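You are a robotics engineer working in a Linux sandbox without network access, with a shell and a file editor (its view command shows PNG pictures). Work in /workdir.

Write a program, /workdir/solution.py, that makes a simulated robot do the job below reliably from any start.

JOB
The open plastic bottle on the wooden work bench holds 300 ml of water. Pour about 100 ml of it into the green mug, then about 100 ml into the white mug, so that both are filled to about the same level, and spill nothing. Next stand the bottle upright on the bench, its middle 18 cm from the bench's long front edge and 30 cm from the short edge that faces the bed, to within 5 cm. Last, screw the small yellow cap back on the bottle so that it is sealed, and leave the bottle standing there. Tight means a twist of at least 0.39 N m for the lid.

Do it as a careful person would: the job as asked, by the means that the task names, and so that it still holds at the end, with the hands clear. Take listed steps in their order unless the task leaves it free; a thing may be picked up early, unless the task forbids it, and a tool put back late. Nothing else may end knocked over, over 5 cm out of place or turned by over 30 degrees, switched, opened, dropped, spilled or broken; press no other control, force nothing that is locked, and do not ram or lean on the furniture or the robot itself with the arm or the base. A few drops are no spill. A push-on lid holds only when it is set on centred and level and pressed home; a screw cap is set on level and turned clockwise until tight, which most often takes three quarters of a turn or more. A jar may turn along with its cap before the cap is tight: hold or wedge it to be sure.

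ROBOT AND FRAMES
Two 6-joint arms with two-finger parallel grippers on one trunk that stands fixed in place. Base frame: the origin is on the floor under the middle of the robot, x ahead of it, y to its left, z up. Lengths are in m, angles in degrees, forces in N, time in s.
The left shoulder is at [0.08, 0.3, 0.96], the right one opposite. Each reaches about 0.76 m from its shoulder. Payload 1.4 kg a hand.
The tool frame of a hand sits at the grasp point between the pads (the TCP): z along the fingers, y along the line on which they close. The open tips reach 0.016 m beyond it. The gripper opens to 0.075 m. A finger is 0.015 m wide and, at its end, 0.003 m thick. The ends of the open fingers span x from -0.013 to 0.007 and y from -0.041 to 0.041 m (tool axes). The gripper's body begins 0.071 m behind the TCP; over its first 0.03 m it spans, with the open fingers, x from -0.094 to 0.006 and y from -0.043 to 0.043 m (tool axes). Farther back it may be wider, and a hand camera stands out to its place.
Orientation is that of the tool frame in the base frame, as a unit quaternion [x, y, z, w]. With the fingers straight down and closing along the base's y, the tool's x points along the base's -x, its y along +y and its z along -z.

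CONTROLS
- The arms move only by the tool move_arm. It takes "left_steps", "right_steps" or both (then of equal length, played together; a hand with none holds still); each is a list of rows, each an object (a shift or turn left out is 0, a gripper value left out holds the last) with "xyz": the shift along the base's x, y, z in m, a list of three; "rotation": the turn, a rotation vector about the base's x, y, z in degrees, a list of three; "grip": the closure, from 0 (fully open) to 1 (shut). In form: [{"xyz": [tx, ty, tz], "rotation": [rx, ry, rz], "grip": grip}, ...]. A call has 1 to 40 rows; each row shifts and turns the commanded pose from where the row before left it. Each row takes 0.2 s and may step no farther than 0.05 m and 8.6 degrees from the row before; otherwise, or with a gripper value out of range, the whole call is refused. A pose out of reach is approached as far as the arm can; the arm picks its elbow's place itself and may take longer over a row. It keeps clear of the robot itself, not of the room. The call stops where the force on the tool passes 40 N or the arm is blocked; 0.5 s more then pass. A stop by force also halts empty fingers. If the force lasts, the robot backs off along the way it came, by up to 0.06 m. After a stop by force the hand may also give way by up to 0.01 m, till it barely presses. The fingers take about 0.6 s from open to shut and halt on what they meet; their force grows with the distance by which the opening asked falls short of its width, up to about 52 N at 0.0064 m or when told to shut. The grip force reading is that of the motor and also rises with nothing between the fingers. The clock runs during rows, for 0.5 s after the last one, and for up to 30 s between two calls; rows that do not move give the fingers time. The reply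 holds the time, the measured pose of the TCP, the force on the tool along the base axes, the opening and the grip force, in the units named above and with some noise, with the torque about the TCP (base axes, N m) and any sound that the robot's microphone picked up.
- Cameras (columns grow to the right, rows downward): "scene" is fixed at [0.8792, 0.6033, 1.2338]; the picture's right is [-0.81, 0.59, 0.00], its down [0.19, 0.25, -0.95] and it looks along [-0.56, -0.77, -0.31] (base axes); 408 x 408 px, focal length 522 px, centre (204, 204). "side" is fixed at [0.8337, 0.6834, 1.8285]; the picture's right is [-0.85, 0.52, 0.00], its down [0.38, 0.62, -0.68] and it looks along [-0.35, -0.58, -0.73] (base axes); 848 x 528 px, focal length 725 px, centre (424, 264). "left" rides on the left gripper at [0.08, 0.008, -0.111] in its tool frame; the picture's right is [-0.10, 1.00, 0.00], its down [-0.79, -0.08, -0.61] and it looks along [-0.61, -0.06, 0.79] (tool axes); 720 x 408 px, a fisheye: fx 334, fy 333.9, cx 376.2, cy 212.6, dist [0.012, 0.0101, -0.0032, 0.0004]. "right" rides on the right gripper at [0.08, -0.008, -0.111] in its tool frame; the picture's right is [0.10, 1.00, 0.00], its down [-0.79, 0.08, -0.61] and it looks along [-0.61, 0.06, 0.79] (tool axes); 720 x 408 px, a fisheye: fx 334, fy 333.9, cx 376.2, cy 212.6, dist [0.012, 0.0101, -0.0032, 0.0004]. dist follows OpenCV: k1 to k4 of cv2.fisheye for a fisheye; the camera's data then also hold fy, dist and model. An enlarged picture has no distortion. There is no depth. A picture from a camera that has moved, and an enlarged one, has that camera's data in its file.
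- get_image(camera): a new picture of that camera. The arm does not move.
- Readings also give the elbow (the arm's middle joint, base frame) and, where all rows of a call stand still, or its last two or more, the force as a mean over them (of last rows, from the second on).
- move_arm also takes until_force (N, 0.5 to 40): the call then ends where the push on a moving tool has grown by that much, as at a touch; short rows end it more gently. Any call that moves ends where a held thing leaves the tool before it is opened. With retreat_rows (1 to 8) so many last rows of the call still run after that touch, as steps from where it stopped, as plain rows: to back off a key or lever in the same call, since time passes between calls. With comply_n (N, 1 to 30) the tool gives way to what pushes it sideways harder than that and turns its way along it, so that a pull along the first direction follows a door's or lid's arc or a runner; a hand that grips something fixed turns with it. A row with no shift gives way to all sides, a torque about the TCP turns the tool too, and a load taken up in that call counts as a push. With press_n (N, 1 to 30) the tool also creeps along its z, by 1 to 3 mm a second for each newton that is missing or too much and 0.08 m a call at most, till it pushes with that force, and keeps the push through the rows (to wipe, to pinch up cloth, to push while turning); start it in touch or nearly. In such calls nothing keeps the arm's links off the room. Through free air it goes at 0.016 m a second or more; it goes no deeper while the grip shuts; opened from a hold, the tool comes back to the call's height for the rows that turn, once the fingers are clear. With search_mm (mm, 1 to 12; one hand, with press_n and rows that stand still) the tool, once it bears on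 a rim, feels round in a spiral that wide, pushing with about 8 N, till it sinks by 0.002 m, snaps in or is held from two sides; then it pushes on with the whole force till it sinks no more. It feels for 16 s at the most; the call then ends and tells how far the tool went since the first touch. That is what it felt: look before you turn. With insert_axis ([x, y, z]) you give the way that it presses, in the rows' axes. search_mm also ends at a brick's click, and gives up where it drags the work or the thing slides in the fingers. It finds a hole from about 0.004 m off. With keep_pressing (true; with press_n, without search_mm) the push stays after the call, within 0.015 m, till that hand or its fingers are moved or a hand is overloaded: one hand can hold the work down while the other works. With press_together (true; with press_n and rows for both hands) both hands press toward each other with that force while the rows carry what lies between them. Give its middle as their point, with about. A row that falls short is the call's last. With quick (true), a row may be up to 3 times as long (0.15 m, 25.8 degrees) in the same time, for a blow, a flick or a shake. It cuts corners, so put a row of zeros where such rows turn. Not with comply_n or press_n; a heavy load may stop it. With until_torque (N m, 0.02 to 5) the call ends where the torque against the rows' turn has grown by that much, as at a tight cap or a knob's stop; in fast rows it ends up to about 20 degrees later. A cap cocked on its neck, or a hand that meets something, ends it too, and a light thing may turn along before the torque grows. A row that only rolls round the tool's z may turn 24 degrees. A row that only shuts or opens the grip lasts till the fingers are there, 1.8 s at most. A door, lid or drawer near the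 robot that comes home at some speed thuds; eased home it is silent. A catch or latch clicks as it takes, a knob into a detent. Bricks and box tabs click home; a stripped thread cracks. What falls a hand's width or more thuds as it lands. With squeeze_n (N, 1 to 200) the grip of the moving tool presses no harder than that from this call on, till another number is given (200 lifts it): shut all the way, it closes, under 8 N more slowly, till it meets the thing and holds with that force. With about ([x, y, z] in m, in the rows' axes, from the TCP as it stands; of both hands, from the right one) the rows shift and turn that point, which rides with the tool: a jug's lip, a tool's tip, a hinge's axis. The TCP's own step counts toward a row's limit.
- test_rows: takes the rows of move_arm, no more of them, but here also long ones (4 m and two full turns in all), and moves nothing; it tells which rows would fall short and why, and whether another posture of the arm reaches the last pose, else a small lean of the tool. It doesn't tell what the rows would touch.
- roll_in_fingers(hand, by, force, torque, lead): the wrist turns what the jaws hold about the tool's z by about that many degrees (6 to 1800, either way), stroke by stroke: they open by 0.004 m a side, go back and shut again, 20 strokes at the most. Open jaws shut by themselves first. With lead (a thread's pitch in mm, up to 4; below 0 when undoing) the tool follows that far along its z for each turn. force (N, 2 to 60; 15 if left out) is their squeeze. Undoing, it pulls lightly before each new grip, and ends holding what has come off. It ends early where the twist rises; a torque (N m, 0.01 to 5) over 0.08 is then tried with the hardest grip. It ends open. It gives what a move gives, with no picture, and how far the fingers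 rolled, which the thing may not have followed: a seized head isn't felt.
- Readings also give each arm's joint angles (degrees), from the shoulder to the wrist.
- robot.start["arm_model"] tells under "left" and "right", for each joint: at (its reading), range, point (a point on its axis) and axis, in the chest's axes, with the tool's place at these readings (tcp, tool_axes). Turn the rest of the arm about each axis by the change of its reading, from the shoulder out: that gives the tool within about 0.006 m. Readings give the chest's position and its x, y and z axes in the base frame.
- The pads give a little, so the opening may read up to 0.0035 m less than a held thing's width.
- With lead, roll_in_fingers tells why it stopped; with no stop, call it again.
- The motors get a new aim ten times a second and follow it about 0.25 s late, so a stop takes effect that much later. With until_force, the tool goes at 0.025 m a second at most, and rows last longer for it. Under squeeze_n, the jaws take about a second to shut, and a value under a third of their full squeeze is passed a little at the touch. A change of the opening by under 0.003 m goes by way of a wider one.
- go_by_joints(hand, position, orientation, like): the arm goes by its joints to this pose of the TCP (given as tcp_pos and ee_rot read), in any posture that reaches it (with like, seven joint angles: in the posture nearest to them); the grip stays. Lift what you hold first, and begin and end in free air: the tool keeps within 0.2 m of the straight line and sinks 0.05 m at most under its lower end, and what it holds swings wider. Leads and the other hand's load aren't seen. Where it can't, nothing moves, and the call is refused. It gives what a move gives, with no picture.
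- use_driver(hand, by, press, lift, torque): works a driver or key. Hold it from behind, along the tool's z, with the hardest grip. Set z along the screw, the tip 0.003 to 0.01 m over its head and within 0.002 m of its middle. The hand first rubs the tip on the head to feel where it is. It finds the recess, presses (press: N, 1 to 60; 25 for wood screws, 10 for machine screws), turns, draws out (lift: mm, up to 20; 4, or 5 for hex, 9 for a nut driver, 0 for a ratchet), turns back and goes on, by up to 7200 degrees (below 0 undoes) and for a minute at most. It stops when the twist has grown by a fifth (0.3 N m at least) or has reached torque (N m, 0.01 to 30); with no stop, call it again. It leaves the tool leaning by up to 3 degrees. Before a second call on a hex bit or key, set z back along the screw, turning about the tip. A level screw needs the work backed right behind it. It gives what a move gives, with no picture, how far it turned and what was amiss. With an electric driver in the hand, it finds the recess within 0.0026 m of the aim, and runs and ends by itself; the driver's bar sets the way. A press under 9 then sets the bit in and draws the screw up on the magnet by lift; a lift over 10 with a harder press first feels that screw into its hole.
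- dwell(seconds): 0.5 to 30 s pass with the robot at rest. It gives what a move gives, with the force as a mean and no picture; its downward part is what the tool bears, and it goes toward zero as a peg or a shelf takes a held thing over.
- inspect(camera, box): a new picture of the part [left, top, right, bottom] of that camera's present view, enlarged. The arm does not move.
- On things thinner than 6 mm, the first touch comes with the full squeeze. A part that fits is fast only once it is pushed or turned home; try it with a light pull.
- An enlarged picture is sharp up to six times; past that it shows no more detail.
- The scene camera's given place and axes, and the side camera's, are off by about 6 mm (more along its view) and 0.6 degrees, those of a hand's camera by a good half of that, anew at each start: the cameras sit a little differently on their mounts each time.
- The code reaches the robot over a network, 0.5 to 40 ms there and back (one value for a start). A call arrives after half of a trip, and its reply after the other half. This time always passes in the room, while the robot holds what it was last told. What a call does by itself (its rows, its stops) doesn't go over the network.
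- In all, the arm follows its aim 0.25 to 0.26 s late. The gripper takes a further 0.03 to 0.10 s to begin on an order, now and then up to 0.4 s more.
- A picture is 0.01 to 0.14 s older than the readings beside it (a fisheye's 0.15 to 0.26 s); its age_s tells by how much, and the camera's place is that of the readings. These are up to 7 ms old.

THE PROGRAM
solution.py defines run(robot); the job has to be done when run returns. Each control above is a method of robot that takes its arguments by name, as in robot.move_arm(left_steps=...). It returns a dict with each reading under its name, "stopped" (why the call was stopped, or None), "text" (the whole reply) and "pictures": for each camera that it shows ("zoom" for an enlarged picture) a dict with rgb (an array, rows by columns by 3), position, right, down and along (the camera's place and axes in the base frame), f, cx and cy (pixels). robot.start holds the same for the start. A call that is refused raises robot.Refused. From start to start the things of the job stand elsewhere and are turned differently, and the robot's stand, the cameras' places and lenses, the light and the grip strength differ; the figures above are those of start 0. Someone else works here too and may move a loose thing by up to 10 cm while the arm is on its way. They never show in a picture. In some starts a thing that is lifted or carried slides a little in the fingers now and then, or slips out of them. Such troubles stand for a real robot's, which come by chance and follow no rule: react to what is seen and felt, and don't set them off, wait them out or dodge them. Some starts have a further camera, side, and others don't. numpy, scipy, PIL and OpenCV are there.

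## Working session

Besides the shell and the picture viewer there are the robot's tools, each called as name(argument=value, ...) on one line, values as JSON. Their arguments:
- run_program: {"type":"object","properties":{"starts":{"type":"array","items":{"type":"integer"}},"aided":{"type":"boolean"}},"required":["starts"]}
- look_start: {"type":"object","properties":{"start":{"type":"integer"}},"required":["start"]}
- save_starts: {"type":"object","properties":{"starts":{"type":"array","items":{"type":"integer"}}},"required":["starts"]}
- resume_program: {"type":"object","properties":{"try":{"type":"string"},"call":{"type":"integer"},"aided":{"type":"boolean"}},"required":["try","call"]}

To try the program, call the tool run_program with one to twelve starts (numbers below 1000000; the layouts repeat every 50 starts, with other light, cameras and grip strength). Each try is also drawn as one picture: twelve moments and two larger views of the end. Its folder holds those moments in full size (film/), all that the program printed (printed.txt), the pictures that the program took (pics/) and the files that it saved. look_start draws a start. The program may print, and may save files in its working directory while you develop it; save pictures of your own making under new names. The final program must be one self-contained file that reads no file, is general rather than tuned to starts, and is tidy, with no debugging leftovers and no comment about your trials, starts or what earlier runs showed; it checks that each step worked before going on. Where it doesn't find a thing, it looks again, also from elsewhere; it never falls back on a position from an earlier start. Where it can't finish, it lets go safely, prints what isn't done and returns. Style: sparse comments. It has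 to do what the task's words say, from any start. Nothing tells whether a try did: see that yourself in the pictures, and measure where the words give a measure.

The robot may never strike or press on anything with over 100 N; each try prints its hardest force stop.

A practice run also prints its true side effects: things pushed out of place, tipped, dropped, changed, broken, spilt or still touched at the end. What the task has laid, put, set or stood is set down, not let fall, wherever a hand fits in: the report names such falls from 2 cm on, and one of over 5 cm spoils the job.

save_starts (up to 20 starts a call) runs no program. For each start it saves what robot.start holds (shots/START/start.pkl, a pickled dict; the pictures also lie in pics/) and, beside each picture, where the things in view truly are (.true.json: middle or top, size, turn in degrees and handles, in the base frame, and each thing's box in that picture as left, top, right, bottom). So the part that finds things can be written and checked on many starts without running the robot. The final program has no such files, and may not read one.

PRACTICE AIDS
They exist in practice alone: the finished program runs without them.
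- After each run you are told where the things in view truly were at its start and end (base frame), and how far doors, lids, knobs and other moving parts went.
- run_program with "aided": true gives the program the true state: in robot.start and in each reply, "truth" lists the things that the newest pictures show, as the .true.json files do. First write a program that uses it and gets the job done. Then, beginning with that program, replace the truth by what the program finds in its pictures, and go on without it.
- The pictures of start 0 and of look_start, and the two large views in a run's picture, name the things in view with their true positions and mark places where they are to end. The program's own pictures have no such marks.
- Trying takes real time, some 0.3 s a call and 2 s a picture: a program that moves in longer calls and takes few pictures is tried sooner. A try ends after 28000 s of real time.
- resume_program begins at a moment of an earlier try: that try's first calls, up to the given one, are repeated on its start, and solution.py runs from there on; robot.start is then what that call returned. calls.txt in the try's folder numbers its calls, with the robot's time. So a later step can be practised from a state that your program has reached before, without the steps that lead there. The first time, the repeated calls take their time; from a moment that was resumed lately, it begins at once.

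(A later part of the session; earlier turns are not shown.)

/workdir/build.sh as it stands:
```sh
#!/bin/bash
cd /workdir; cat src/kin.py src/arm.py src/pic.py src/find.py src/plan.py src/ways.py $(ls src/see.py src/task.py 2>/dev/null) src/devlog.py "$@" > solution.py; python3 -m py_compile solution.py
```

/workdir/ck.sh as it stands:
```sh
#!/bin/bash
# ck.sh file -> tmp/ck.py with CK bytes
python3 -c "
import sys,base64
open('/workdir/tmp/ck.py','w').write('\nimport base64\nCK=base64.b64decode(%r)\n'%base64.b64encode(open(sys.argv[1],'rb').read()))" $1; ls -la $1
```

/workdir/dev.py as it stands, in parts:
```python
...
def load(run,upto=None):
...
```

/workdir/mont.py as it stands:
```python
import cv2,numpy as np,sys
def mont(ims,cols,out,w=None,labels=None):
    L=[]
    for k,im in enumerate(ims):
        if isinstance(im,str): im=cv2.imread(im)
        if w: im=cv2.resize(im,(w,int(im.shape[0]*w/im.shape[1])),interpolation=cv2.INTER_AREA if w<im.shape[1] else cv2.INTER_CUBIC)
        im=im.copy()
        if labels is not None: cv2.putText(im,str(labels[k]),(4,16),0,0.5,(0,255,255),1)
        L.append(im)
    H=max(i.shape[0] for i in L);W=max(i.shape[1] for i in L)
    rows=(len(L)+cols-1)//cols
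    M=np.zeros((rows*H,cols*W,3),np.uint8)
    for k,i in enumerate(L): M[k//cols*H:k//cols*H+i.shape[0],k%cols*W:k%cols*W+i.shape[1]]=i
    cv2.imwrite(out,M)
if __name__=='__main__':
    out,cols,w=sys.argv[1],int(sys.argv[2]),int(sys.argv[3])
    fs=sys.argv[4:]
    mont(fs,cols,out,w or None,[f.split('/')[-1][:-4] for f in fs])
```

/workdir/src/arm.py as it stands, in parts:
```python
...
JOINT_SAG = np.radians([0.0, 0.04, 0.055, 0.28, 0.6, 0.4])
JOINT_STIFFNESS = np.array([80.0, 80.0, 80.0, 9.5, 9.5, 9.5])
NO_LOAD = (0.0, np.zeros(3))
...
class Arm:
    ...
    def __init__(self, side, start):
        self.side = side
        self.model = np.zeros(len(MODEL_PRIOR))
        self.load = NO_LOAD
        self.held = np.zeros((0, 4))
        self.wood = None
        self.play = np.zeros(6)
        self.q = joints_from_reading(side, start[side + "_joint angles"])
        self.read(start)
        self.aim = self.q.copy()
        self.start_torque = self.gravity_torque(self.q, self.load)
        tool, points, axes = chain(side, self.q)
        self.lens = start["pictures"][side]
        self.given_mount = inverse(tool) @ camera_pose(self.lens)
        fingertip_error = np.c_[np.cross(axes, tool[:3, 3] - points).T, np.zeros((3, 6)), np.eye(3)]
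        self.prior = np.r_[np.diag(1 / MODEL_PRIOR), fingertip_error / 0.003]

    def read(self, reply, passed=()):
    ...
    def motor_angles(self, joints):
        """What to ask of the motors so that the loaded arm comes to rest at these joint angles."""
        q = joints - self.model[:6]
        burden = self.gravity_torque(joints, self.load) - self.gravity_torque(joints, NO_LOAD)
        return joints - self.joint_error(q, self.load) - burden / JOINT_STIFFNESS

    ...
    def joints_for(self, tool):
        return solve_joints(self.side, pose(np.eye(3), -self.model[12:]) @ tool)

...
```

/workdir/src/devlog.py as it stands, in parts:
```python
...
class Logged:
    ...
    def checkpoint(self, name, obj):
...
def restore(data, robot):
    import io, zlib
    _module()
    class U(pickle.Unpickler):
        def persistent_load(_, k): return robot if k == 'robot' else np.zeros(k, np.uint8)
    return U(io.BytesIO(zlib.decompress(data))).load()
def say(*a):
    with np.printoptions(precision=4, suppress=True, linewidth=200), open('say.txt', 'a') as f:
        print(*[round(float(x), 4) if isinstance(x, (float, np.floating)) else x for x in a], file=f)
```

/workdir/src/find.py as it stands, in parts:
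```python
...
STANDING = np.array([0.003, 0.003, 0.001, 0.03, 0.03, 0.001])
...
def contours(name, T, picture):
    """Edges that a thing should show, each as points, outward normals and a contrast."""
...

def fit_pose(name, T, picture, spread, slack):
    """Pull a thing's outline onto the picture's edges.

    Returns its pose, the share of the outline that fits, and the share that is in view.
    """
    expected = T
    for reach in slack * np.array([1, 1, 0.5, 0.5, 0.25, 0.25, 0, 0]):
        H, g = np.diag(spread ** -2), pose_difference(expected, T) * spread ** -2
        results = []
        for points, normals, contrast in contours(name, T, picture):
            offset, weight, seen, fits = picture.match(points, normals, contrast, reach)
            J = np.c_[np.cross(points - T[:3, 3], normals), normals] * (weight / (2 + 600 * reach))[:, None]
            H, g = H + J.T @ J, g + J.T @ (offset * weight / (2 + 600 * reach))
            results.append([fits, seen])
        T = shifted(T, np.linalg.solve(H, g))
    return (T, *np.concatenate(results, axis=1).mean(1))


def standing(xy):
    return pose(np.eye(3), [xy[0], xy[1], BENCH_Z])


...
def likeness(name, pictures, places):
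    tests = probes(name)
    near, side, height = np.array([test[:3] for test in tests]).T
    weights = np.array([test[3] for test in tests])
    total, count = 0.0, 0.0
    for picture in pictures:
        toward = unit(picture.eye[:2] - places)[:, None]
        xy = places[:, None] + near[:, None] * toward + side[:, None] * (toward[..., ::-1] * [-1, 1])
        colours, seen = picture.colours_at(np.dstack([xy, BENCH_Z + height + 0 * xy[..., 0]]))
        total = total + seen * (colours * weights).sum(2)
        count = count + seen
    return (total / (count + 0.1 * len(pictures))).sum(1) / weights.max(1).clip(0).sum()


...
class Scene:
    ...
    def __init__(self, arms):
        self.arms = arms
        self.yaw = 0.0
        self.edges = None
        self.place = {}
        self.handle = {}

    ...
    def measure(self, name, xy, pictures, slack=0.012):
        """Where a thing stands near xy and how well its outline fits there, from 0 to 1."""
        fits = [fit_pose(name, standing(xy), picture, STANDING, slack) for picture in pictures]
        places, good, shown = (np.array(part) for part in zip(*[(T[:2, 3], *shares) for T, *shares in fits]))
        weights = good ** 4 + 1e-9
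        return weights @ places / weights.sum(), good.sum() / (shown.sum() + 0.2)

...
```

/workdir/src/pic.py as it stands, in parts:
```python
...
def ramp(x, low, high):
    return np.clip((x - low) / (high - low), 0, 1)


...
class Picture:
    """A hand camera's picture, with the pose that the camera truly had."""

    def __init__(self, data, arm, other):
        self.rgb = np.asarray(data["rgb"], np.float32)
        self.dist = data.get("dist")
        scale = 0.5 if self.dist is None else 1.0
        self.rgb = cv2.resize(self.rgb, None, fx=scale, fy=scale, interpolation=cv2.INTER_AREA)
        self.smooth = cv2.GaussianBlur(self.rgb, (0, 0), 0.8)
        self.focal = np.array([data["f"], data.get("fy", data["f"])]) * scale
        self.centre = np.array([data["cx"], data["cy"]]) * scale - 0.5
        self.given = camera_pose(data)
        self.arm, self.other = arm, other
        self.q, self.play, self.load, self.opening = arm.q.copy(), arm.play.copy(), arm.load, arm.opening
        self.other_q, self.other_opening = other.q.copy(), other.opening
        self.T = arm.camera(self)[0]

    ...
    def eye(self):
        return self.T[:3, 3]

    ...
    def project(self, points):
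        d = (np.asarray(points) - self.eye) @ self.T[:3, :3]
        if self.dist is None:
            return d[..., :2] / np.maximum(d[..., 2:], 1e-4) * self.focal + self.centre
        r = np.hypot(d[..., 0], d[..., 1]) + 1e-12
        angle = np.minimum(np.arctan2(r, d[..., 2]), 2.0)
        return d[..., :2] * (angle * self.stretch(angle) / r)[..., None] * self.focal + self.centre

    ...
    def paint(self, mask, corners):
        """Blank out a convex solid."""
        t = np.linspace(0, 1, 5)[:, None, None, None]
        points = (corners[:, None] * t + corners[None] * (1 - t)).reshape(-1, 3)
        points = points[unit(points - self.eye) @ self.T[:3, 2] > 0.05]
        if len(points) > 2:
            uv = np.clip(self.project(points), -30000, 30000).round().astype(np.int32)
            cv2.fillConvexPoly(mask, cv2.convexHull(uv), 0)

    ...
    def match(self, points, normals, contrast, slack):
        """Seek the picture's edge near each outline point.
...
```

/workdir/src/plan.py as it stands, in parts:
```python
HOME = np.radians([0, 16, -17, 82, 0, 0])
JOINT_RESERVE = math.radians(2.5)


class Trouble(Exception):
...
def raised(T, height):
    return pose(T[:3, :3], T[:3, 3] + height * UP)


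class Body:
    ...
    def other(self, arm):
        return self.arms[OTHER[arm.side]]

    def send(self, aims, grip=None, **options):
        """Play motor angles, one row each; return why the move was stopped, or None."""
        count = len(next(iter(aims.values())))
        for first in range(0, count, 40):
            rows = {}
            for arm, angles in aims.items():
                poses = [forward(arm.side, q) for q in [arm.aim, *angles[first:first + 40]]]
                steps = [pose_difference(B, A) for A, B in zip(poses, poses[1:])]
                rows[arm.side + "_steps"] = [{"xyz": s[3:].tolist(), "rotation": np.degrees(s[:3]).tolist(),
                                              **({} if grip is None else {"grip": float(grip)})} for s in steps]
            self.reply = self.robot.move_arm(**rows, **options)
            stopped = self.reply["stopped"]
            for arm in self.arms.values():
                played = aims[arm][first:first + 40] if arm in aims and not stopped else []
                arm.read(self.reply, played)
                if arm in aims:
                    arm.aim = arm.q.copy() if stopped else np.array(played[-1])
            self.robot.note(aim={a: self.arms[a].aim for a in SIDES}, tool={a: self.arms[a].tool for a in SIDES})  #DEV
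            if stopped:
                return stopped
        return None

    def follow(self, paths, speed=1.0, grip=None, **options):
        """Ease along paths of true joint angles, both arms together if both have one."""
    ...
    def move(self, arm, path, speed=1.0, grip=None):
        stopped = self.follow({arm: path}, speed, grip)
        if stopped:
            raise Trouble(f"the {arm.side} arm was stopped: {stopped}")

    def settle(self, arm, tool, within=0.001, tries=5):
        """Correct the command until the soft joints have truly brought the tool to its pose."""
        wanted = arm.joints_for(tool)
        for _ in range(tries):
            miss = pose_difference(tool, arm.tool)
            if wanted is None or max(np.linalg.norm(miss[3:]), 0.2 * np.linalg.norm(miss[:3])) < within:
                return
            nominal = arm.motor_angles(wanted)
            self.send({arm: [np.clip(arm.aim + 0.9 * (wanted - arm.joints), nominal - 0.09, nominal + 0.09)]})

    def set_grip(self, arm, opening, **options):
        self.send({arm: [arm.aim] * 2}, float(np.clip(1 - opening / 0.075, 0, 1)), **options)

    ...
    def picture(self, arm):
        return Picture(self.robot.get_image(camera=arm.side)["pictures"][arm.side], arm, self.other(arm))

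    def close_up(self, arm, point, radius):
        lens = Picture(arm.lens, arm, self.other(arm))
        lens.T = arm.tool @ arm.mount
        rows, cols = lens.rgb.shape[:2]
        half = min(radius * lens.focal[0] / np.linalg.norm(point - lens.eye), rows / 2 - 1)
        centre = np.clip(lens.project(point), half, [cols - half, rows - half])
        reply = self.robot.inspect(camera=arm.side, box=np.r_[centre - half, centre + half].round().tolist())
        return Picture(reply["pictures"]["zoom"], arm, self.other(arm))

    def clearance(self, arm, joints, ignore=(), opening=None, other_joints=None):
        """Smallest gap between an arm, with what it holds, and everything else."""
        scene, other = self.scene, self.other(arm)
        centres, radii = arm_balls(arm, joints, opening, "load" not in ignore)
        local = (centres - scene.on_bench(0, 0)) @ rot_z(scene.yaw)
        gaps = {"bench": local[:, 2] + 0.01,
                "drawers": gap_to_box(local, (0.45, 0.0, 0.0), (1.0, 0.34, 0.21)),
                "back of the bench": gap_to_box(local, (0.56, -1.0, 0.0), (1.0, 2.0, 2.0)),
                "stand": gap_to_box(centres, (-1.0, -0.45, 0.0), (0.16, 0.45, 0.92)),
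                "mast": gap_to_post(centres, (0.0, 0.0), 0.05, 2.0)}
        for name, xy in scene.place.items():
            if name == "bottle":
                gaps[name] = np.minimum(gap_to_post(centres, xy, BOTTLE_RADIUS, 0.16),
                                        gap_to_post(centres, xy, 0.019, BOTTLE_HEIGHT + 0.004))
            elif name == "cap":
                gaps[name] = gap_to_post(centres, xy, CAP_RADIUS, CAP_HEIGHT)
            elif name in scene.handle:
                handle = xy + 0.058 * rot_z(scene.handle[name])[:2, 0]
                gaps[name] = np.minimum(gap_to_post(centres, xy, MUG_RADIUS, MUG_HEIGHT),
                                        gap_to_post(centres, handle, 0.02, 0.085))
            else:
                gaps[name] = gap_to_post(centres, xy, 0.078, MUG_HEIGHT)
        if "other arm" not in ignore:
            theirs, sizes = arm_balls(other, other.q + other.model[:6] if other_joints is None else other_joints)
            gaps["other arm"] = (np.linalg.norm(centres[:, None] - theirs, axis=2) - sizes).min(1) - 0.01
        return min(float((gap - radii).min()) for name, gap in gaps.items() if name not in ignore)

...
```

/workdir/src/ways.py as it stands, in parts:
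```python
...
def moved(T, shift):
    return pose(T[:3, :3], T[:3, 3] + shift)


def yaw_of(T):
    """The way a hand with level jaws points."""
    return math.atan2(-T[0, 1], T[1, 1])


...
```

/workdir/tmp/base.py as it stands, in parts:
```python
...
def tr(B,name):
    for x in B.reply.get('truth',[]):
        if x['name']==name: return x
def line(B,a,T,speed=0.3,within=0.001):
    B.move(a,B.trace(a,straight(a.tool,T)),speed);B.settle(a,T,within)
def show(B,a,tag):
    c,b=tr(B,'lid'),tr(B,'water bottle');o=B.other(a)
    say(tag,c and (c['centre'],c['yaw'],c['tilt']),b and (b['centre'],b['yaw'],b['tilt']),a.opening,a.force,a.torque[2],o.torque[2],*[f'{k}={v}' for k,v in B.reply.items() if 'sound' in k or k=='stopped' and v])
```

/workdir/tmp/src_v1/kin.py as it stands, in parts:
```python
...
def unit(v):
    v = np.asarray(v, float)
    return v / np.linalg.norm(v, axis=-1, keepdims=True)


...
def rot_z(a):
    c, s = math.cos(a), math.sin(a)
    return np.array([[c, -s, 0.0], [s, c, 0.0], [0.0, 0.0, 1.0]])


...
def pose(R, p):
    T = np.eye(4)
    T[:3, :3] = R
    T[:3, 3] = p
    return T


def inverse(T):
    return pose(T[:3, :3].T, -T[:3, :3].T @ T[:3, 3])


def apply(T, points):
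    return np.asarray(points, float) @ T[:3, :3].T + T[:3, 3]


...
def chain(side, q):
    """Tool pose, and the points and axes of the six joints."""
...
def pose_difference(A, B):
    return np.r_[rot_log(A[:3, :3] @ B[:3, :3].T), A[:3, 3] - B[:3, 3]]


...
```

```bash
cd /workdir; python3 - <<'E'
s=open('src/plan.py').read()
a=s.index("    def settle(");b=s.index("    def set_grip(")
s=s[:a]+'''    def settle(self, arm, tool, within=0.001, tries=6):
        """Correct the command until the soft joints have truly brought the tool to its pose."""
        wanted = arm.joints_for(tool)
        for _ in range(tries * (wanted is not None)):
            miss = pose_difference(tool, arm.tool) * POSE_SCALE
            if np.linalg.norm(miss.reshape(2, 3), axis=1).max() < within:
                return
            T, points, axes = chain(arm.side, arm.joints)
            J = np.c_[axes, np.cross(axes, T[:3, 3] - points)].T * POSE_SCALE[:, None]
            step = np.linalg.solve(J.T @ J + np.diag((6 * JOINT_FRICTION) ** 2), J.T @ miss)
            step += 0.6 * ramp(np.abs(step), 0.001, 0.004) * (np.sign(step) * JOINT_FRICTION - arm.wind_up)
            nominal = arm.motor_angles(wanted)
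            self.send({arm: [np.clip(arm.aim + np.clip(step, -0.03, 0.03), nominal - 0.09, nominal + 0.09)]})

'''+s[b:]
s=s.replace('''                arm.read(self.reply, played)
                if arm in aims:
                    arm.aim = arm.q.copy() if stopped else np.array(played[-1])
''','''                lag = arm.aim - arm.q
                arm.read(self.reply, played)
                if arm in aims:
                    arm.aim = arm.q.copy() if stopped else np.array(played[-1])
                arm.wind_up = np.clip(arm.wind_up + arm.aim - arm.q - lag, -JOINT_FRICTION, JOINT_FRICTION)
''')
s=s.replace("JOINT_RESERVE = math.radians(2.5)\n","JOINT_RESERVE = math.radians(2.5)\nPOSE_SCALE = np.repeat([0.06, 1.0], 3)\n")
open('src/plan.py','w').write(s)
s=open('src/arm.py').read()
s=s.replace("JOINT_STIFFNESS =","JOINT_FRICTION = np.radians([0.12, 0.55, 0.45, 0.25, 0.1, 0.18])\nJOINT_STIFFNESS =")
s=s.replace("        self.play = np.zeros(6)\n","        self.play, self.wind_up = np.zeros(6), np.zeros(6)\n")
open('src/arm.py','w').write(s)

s=open('src/pic.py').read()
s=s.replace("    def __init__(self, data, arm, other):\n","    def __init__(self, data, arm, other, depth=math.inf):\n")
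s=s.replace("        self.arm, self.other = arm, other\n","        self.arm, self.other, self.depth = arm, other, depth\n")
s=s.replace('''        """Blank out a convex solid."""
        t = np.linspace(0, 1, 5)[:, None, None, None]
        points = (corners[:, None] * t + corners[None] * (1 - t)).reshape(-1, 3)
        points = points[unit(points - self.eye) @ self.T[:3, 2] > 0.05]
''','''        """Blank out what of a convex solid lies nearer than the picture's subject."""
        t = np.linspace(0, 1, 9)[:, None, None, None]
        points = (corners[:, None] * t + corners[None] * (1 - t)).reshape(-1, 3)
        rays = points - self.eye
        points = points[(unit(rays) @ self.T[:3, 2] > 0.05) & (np.linalg.norm(rays, axis=1) < self.depth)]
''')
open('src/pic.py','w').write(s)
s=open('src/plan.py').read()
a=s.index("        half = min(radius * lens");b=s.index("    def clearance(")
s=s[:a]+'''        distance = np.linalg.norm(point - lens.eye)
        half = min(radius * lens.focal[0] / distance, rows / 2 - 1)
        centre = np.clip(lens.project(point), half, [cols - half, rows - half])
        reply = self.robot.inspect(camera=arm.side, box=np.r_[centre - half, centre + half].round().tolist())
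        return Picture(reply["pictures"]["zoom"], arm, self.other(arm), distance + 0.3 * radius)

'''+s[b:]
open('src/plan.py','w').write(s)

s=open('src/find.py').read()
s=s.replace('''def fit_pose(name, T, picture, spread, slack):
    """Pull a thing's outline onto the picture's edges.''','''def fit_pose(name, T, pictures, spread, slack):
    """Pull a thing's outline onto the pictures' edges.''')
s=s.replace('''        for points, normals, contrast in contours(name, T, picture):
            offset, weight, seen, fits = picture.match(points, normals, contrast, reach)
            J = np.c_[np.cross(points - T[:3, 3], normals), normals] * (weight / (2 + 600 * reach))[:, None]
            H, g = H + J.T @ J, g + J.T @ (offset * weight / (2 + 600 * reach))
            results.append([fits, seen])
''','''        for picture in pictures:
            for points, normals, contrast in contours(name, T, picture):
                offset, weight, seen, fits = picture.match(points, normals, contrast, reach)
                J = np.c_[np.cross(points - T[:3, 3], normals), normals] * (weight / (2 + 600 * reach))[:, None]
                H, g = H + J.T @ J, g + J.T @ (offset * weight / (2 + 600 * reach))
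                results.append([fits, seen])
''')
s=s.replace("fit_pose(name, standing(xy), picture, STANDING, slack) for","fit_pose(name, standing(xy), [picture], STANDING, slack) for")
open('src/find.py','w').write(s)
E
./ck.sh runs/015_start0/ck_above_104.pkl
cat > tmp/exp8.py <<'E'
def main(robot):
    B,T=restore(CK,robot);c=B.arms['left'];a=B.arms['right'];c.wind_up=np.zeros(6);a.wind_up=np.zeros(6)
    ax=np.array([.4617,.001,0])
    turn=lambda T,d:pose(rot_z(math.radians(d)),ax)@pose(np.eye(3),-ax)@T
    B.set_grip(c,0,squeeze_n=200)
    line(B,c,raised(T,0.01));T=turn(T,30);line(B,c,raised(T,0.01))
    D=[]
    for k in range(10):
        n=len(robot.log);U=moved(T,np.r_[np.random.normal(0,.002,2),0.006]);B.settle(c,U,0.0007);D.append(apply(inverse(c.tool),tr(B,'lid')['centre']));say(len(robot.log)-n,pose_difference(c.tool,U)*[57,57,57,1e3,1e3,1e3],D[-1])
    lid=np.mean(D,0);T=moved(T,np.array([.4617,.001,0.983])-apply(T,lid));R=rot_z(yaw_of(T))
    for off in [(0,0),(2,0),(-2,0),(0,2),(0,-2),(4,0),(-4,0),(0,4),(0,0)]:
        U=moved(T,R@np.r_[off,0]/1000);line(B,c,raised(U,0.008));line(B,c,U,0.1,0.0008);p0=apply(c.tool,lid)
        t=np.linspace(0,1,36);r=0.004*np.minimum(ramp(t,0.1,0.6),ramp(-t,-1,-.85))
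        B.send({c:[c.motor_angles(c.joints_for(moved(U,[rr*math.cos(k*0.9),rr*math.sin(k*0.9),-0.015*tt]))) for k,(tt,rr) in enumerate(zip(t,r))]})
        show(B,c,f'{off} {((p0-ax)@R*1000).round(1)} {((apply(c.tool,lid)-ax)@R*1000).round(1)}');B.close_up(c,apply(c.tool,(0.008,0,0.018)),0.035)
    T=moved(T,np.array([.4617,.001,0.973])-apply(T,lid));robot.checkpoint('on',(B,T,lid))
    if apply(c.tool,lid)[2]>0.977: return
    for n in range(14):
        B.move(c,[c.joints],0.3)
        B.set_grip(c,0.048);show(B,c,'   open')
        B.move(c,[c.joints_for(turn(T,d)) for d in range(-20,31,5)],0.8);B.settle(c,turn(T,30))
        if n%4==0: B.close_up(c,apply(c.tool,(0.008,0,0.018)),0.035)
        B.set_grip(c,0,squeeze_n=200)
        B.follow({c:[c.joints_for(turn(raised(T,-0.004),d)) for d in range(30,-26,-5)]},0.5);show(B,c,f's{n} {apply(c.tool,lid).round(4)} {math.degrees(yaw_of(c.tool)-yaw_of(T)):.1f}')
E
./build.sh tmp/base.py tmp/ck.py tmp/exp8.py
```

```text
-rw-r--r-- 1 agent agent 4116 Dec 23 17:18 runs/015_start0/ck_above_104.pkl
```

resume_program(try="015_start0", call=104, aided=true)

```text
start 0: the program ran to its end; ended at 326 s after 156 calls; force stops 0; side effects: water bottle is still touched; water bottle/cap is still touched; picture: runs/018_start0/film.png
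truly, at the start (base frame, m): water bottle middle [0.532, -0.08, 0.866], turned -166.0 degrees; mug middle [0.434, 0.155, 0.807], turned -171.0 degrees; mug middle [0.403, -0.247, 0.807], turned -35.0 degrees; front of the bench top [0.41, 0.45, 0.76], turned -90.0 degrees; purple sleep mask middle [0.651, 0.28, 0.763], its own corners [[0.619, 0.355, 0.763], [0.591, 0.224, 0.763], [0.678, 0.208, 0.763], [0.705, 0.335, 0.763]], 91% lying open; lid middle [0.64, 0.08, 0.766], turned -90.0 degrees; purple sleep mask middle [0.646, 0.55, 0.763], its own corners [[0.59, 0.61, 0.763], [0.609, 0.478, 0.763], [0.696, 0.491, 0.763], [0.678, 0.62, 0.763]], 91% lying open; blue sleep mask middle [0.798, 0.217, 0.768], its own corners [[0.847, 0.219, 0.763], [0.847, 0.219, 0.768], [0.762, 0.24, 0.768], [0.762, 0.241, 0.763]], 46% lying open
truly, at the end (base frame, m): water bottle middle [0.458, 0.005, 0.867], turned -143.0 degrees; mug middle [0.434, 0.155, 0.807], turned -171.0 degrees; mug middle [0.403, -0.247, 0.807], turned -35.0 degrees; front of the bench top [0.41, 0.45, 0.76], turned -90.0 degrees; lid middle [0.462, 0.001, 0.98], turned -147.0 degrees; purple sleep mask middle [0.651, 0.28, 0.763], its own corners [[0.619, 0.355, 0.763], [0.591, 0.224, 0.763], [0.678, 0.208, 0.763], [0.705, 0.335, 0.763]], 91% lying open; blue sleep mask middle [0.798, 0.217, 0.768], its own corners [[0.847, 0.219, 0.763], [0.847, 0.219, 0.768], [0.762, 0.24, 0.768], [0.762, 0.241, 0.763]], 46% lying open
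```

```bash
cd /workdir; cat runs/018_start0/say.txt; python3 mont.py tmp/m.png 5 280 runs/018_start0/pics/*zoom.png
```

```text
6 [ 0.2747  0.1361 -0.1556 -0.3583  0.8038 -0.2816] [ 0.0042 -0.0022  0.0151]
6 [ 0.0002 -0.1651  0.0941  1.0951  0.3672 -0.01  ] [ 0.004  -0.0021  0.0143]
6 [0.0086 0.0345 0.0629 0.1377 0.1261 0.0602] [ 0.0036 -0.0019  0.0148]
2 [ 0.0686  0.1323  0.1428 -0.1577  0.1485  0.0286] [ 0.0046 -0.0024  0.0152]
6 [-0.1029 -0.5092 -0.1956  1.8416 -0.2443  1.6723] [ 0.0037 -0.0024  0.0143]
6 [ 0.4496  0.5554  0.1328 -1.4768  0.2412 -2.4112] [ 0.0039 -0.0017  0.0152]
5 [ 0.2478  0.2705 -0.2161 -0.4918 -0.4649 -0.0345] [ 0.0048 -0.002   0.0148]
2 [-0.2616 -0.565   0.0614 -0.2294  0.2072  0.2429] [ 0.0042 -0.002   0.0146]
6 [-0.133   0.0055 -0.0473  0.3209  0.8525  0.8343] [ 0.0035 -0.0019  0.0147]
6 [-0.0692  0.1622  0.0466  0.3623  0.1412  0.8054] [ 0.0044 -0.0025  0.015 ]
(0, 0) [  0.3   0.2 982.6] [ -0.5  -0.4 973.2] ([0.461, 0.001, 0.973], -146.0, 1) ([0.461, 0.001, 0.867], -144.0, 0) 0.0302 [-0.1  0.6  2. ] -0.05 0.01
(2, 0) [  2.5  -0.8 982.2] [  6.3  -0.4 978.9] ([0.466, -0.003, 0.98], -147.0, 3) ([0.458, 0.005, 0.867], -143.0, 0) 0.0302 [-0.6  0.5  2.1] -0.02 0.06
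(-2, 0) [ -2.3   0.2 982.3] [ -2.1  -0.2 978.9] ([0.46, 0.002, 0.98], -146.0, 3) ([0.459, 0.005, 0.867], -143.0, 1) 0.0302 [-2.   1.9  3. ] -0.01 0.03
(0, 2) [  0.8   1.2 981.6] [  3.2   2.5 979.2] ([0.466, 0.001, 0.98], -146.0, 3) ([0.459, 0.005, 0.867], -143.0, 0) 0.0302 [0.2 0.3 1.4] -0.02 -0.03
(0, -2) [  0.2  -2.3 983.2] [  2.1  -1.9 979.2] ([0.462, -0.001, 0.98], -146.0, 3) ([0.459, 0.005, 0.867], -143.0, 0) 0.0302 [ 0.7 -0.6  1.4] -0.01 0.01
(4, 0) [  4.    0.3 982.9] [  5.6   0.2 979. ] ([0.466, -0.003, 0.98], -147.0, 3) ([0.459, 0.004, 0.867], -143.0, 0) 0.0302 [-0.5 -0.2 -0.2] -0.01 0.03
(-4, 0) [ -3.7  -0.4 982.6] [ -4.7  -0.6 973.1] ([0.458, 0.004, 0.973], -146.0, 1) ([0.459, 0.005, 0.867], -143.0, 0) 0.0302 [0.4 0.1 0.2] -0.02 -0.02
(0, 4) [ -0.6   4.1 981.6] [  1.3   5.6 979.4] ([0.467, 0.004, 0.98], -146.0, 2) ([0.458, 0.005, 0.867], -143.0, 0) 0.0302 [0.6 0.1 2.2] 0.03 0.02
(0, 0) [  0.3   0.2 981.7] [  0.5   0.5 979.3] ([0.462, 0.001, 0.98], -147.0, 2) ([0.458, 0.005, 0.867], -143.0, 0) 0.0302 [-0.7  0.7  0.1] -0.01 -0.05
```

View /workdir/tmp/m.png

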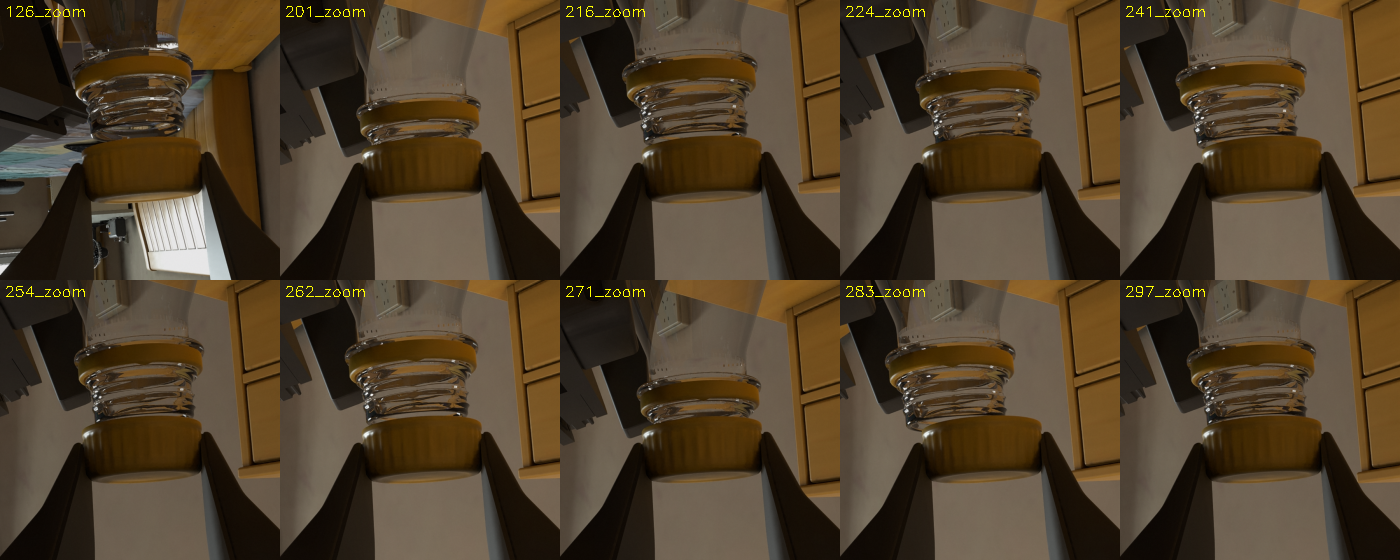

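```bash
cd /workdir; python3 - <<'E'
import pickle,numpy as np
L=pickle.load(open('runs/018_start0/log.pkl','rb'))
ks=[k for k,x in enumerate(L) if x[0]=='inspect']
for k0 in (ks[0],ks[6]):
  for k in range(k0-1,k0+6):
    n,kw,o=L[k]
    if n!='move_arm': continue
    t={x['name']:x for x in o['truth']}
    print(k,o['time'],len(kw['left_steps']),o['notes']['tool']['left'][:3,3].round(4),o['notes']['tool']['right'][:3,3].round(4),o['left_ft_force'],[(t[n]['centre'],t[n]['tilt']) for n in ('lid','water bottle')])
E
```

```text
67 196.4 36 [0.4566 0.0088 0.9858] [0.4697 0.0064 0.852 ] [-0.1, 0.6, 2.0] [([0.461, 0.001, 0.973], 1), ([0.461, 0.001, 0.867], 0)]
69 197.6 3 [0.4577 0.0092 0.9998] [0.4677 0.0093 0.8522] [-1.9, 1.5, -3.1] [([0.462, 0.002, 0.987], 1), ([0.458, 0.005, 0.867], 0)]
70 198.3 1 [0.4601 0.0076 1.0053] [0.4677 0.0093 0.8522] [1.9, -1.7, -0.2] [([0.465, 0.0, 0.993], 2), ([0.458, 0.005, 0.867], 0)]
71 199.1 1 [0.4594 0.0069 1.0053] [0.4677 0.0093 0.8522] [2.1, -0.8, -0.1] [([0.464, -0.001, 0.993], 2), ([0.458, 0.005, 0.867], 0)]
72 199.8 1 [0.4592 0.0069 1.0051] [0.4677 0.0093 0.8522] [2.2, -1.1, 1.2] [([0.464, -0.001, 0.992], 2), ([0.458, 0.005, 0.867], 0)]
73 200.5 1 [0.4584 0.0074 1.0033] [0.4677 0.0093 0.8522] [3.4, -1.1, 1.5] [([0.463, 0.0, 0.99], 2), ([0.458, 0.005, 0.867], 0)]
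131 291.7 36 [0.4537 0.0118 0.9858] [0.4681 0.0088 0.8524] [0.4, 0.1, 0.2] [([0.458, 0.004, 0.973], 1), ([0.459, 0.005, 0.867], 0)]
133 293.1 4 [0.4582 0.0097 1.0044] [0.4671 0.01   0.8524] [-1.0, 0.2, -2.3] [([0.463, 0.002, 0.991], 1), ([0.458, 0.006, 0.867], 0)]
134 293.8 1 [0.4601 0.0122 1.0043] [0.4671 0.01   0.8524] [0.7, -0.6, -0.6] [([0.464, 0.004, 0.991], 1), ([0.458, 0.006, 0.867], 0)]
135 296.4 10 [0.4595 0.0126 1.0011] [0.4671 0.01   0.8524] [3.3, -2.3, 2.5] [([0.464, 0.005, 0.988], 1), ([0.458, 0.006, 0.867], 0)]
136 297.1 1 [0.4598 0.0121 0.9964] [0.4671 0.01   0.8524] [-3.8, 1.0, -1.1] [([0.464, 0.004, 0.984], 1), ([0.458, 0.006, 0.867], 0)]
137 297.9 1 [0.4614 0.011  0.997 ] [0.4671 0.01   0.8524] [2.0, -2.3, 2.7] [([0.466, 0.003, 0.984], 2), ([0.458, 0.006, 0.867], 0)]
```

```bash
cd /workdir; sed -i 's/for off in \[(0,0),(2,0).*$/for off in [(-2,0)]:/; s/for k in range(10):/for k in range(4):/' tmp/exp8.py; ./build.sh tmp/base.py tmp/ck.py tmp/exp8.py
```

```text
(no output)
```

resume_program(try="015_start0", call=104, aided=true)

```text
start 0: the program ran to its end; ended at 414 s after 167 calls; force stops 0; side effects: water bottle is still touched; water bottle/cap is still touched; picture: runs/019_start0/film.png
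truly, at the start (base frame, m): water bottle middle [0.532, -0.08, 0.866], turned -166.0 degrees; mug middle [0.434, 0.155, 0.807], turned -171.0 degrees; mug middle [0.403, -0.247, 0.807], turned -35.0 degrees; front of the bench top [0.41, 0.45, 0.76], turned -90.0 degrees; purple sleep mask middle [0.651, 0.28, 0.763], its own corners [[0.619, 0.355, 0.763], [0.591, 0.224, 0.763], [0.678, 0.208, 0.763], [0.705, 0.335, 0.763]], 91% lying open; lid middle [0.64, 0.08, 0.766], turned -90.0 degrees; purple sleep mask middle [0.646, 0.55, 0.763], its own corners [[0.59, 0.61, 0.763], [0.609, 0.478, 0.763], [0.696, 0.491, 0.763], [0.678, 0.62, 0.763]], 91% lying open; blue sleep mask middle [0.798, 0.217, 0.768], its own corners [[0.847, 0.219, 0.763], [0.847, 0.219, 0.768], [0.762, 0.24, 0.768], [0.762, 0.241, 0.763]], 46% lying open
truly, at the end (base frame, m): water bottle middle [0.458, -0.003, 0.868], turned -165.0 degrees; mug middle [0.434, 0.155, 0.807], turned -171.0 degrees; mug middle [0.403, -0.247, 0.807], turned -35.0 degrees; front of the bench top [0.41, 0.45, 0.76], turned -90.0 degrees; lid middle [0.463, 0.0, 0.971], turned -79.0 degrees; purple sleep mask middle [0.651, 0.28, 0.763], its own corners [[0.619, 0.355, 0.763], [0.591, 0.224, 0.763], [0.678, 0.208, 0.763], [0.705, 0.335, 0.763]], 91% lying open; blue sleep mask middle [0.798, 0.217, 0.768], its own corners [[0.847, 0.219, 0.763], [0.847, 0.219, 0.768], [0.762, 0.24, 0.768], [0.762, 0.241, 0.763]], 46% lying open
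```

```bash
cd /workdir; tail -n +5 runs/019_start0/say.txt; ls runs/019_start0; python3 mont.py tmp/m.png 5 280 $(ls runs/019_start0/pics/*zoom.png | tail -5)
```

```text
(-2, 0) [ -1.7  -0.6 982.9] [ -1.6  -1.2 972.9] ([0.46, 0.002, 0.973], -146.0, 1) ([0.461, 0.002, 0.867], -144.0, 0) 0.0302 [0.  0.  2.2] -0.01 0.01
   open ([0.46, 0.002, 0.973], -146.0, 0) ([0.461, 0.002, 0.867], -144.0, 0) 0.0483 [-0.6  0.5 -0.7] 0.0 0.01
s0 [0.4602 0.001  0.9729] -24.0 ([0.461, 0.0, 0.972], 160.0, 0) ([0.462, 0.001, 0.867], -144.0, 0) 0.0302 [-5.   2.1  0.5] 0.09 -0.07
   open ([0.461, 0.001, 0.972], 160.0, 0) ([0.461, 0.001, 0.867], -144.0, 0) 0.0483 [0.2 0.  0.5] 0.04 -0.02
s1 [0.4604 0.0014 0.9721] -24.0 ([0.462, 0.0, 0.972], 106.0, 0) ([0.462, 0.001, 0.867], -144.0, 0) 0.0302 [-4.7  1.1  0.3] 0.11 -0.05
   open ([0.462, 0.0, 0.972], 106.0, 0) ([0.462, 0.001, 0.867], -144.0, 0) 0.0483 [-0.1  0.1 -1.1] 0.0 -0.06
s2 [0.4599 0.0033 0.972 ] -24.6 ([0.461, 0.001, 0.971], 52.0, 0) ([0.461, 0.001, 0.867], -144.0, 0) 0.0302 [-5.1  1.6  0.6] 0.08 -0.04
   open ([0.461, 0.001, 0.971], 52.0, 0) ([0.461, 0.001, 0.867], -144.0, 0) 0.0483 [-0.8  0.4 -0.9] 0.01 -0.03
s3 [0.4597 0.0038 0.9724] -24.7 ([0.461, 0.001, 0.971], -3.0, 0) ([0.461, 0.001, 0.866], -144.0, 0) 0.0305 [-4.2  1.8 -0.3] 0.09 0.07
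   open ([0.461, 0.001, 0.971], -3.0, 0) ([0.461, 0.001, 0.866], -144.0, 0) 0.0485 [-0.5 -1.7 -0.7] -0.01 0.02
s4 [0.4623 0.0016 0.973 ] -22.6 ([0.463, 0.001, 0.97], -54.0, 1) ([0.462, 0.001, 0.867], -145.0, 1) 0.0305 [-5.6 -1.4 -0.3] 0.76 -0.59
   open ([0.462, 0.002, 0.97], -53.0, 1) ([0.462, 0.001, 0.867], -145.0, 1) 0.0485 [-2.9  0.4 -1.6] 0.05 -0.09
s5 [0.46   0.0016 0.9724] -22.0 ([0.461, 0.0, 0.971], -78.0, 3) ([0.457, -0.003, 0.867], -165.0, 3) 0.0305 [-8.4  0.  -0.3] 0.94 -0.84
   open ([0.46, 0.002, 0.971], -76.0, 3) ([0.457, -0.002, 0.867], -164.0, 3) 0.0485 [-0.2  0.1  0.1] 0.01 -0.1
s6 [ 0.4622 -0.0024  0.975 ] -21.7 ([0.461, 0.002, 0.971], -78.0, 3) ([0.457, -0.002, 0.868], -165.0, 3) 0.03 [-5.2 -3.2  0.2] 1.13 -1.04
   open ([0.461, 0.002, 0.971], -76.0, 3) ([0.457, -0.003, 0.868], -164.0, 3) 0.048 [ 0.1 -0.7 -0.4] 0.07 -0.09
s7 [0.4602 0.0045 0.9738] -21.8 ([0.463, -0.001, 0.971], -78.0, 3) ([0.458, -0.004, 0.868], -165.0, 3) 0.03 [-5.  -0.3 -0.3] 0.78 -0.71
   open ([0.461, 0.001, 0.971], -77.0, 3) ([0.458, -0.003, 0.868], -164.0, 3) 0.048 [-0.2  0.5 -0.7] 0.01 -0.06
s8 [ 0.4615 -0.0008  0.9729] -21.4 ([0.46, 0.004, 0.971], -78.0, 3) ([0.456, -0.001, 0.868], -165.0, 3) 0.0305 [ 1.3 -6.2  0.2] 1.18 -1.08
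   open ([0.461, 0.003, 0.971], -76.0, 3) ([0.456, -0.001, 0.868], -164.0, 3) 0.0485 [-0.4 -1.9  0.1] 0.07 -0.09
s9 [ 0.4624 -0.0014  0.9747] -21.7 ([0.46, 0.004, 0.971], -78.0, 3) ([0.456, -0.001, 0.868], -164.0, 3) 0.03 [-4.3 -4.4 -0.1] 1.15 -1.03
   open ([0.461, 0.004, 0.971], -76.0, 3) ([0.456, -0.001, 0.868], -164.0, 3) 0.048 [-1.7  0.8 -1.5] 0.05 -0.09
s10 [ 0.4622 -0.0009  0.973 ] -21.4 ([0.46, 0.004, 0.971], -78.0, 4) ([0.456, -0.001, 0.868], -164.0, 4) 0.0302 [-6.4 -2.8 -3.9] 1.1 -0.95
   open ([0.461, 0.004, 0.971], -76.0, 4) ([0.456, -0.001, 0.868], -164.0, 4) 0.0483 [-1.7 -0.1 -0.4] 0.02 -0.09
s11 [ 0.463  -0.0013  0.9739] -21.2 ([0.46, 0.005, 0.971], -78.0, 4) ([0.456, 0.0, 0.868], -165.0, 4) 0.0302 [-3.6 -5.4  0.3] 1.16 -1.1
   open ([0.461, 0.004, 0.971], -76.0, 4) ([0.456, -0.001, 0.868], -164.0, 4) 0.048 [-0.9 -1.1 -0.4] 0.09 -0.12
s12 [0.4594 0.0083 0.9707] -21.8 ([0.463, 0.0, 0.971], -79.0, 4) ([0.457, -0.003, 0.868], -165.0, 4) 0.03 [-3.7 -1.6  0. ] 0.75 -0.72
   open ([0.461, 0.003, 0.971], -77.0, 4) ([0.457, -0.002, 0.868], -164.0, 4) 0.048 [-0.3 -0.7 -0.6] 0.04 -0.09
s13 [0.4599 0.0074 0.9714] -21.6 ([0.463, 0.0, 0.971], -79.0, 4) ([0.458, -0.003, 0.868], -165.0, 4) 0.03 [-7.   0.1 -0.1] 0.8 -0.7
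calls.txt
ck_on_36.pkl
film
film.png
log.pkl
pics
printed.txt
say.txt
solution.py
```

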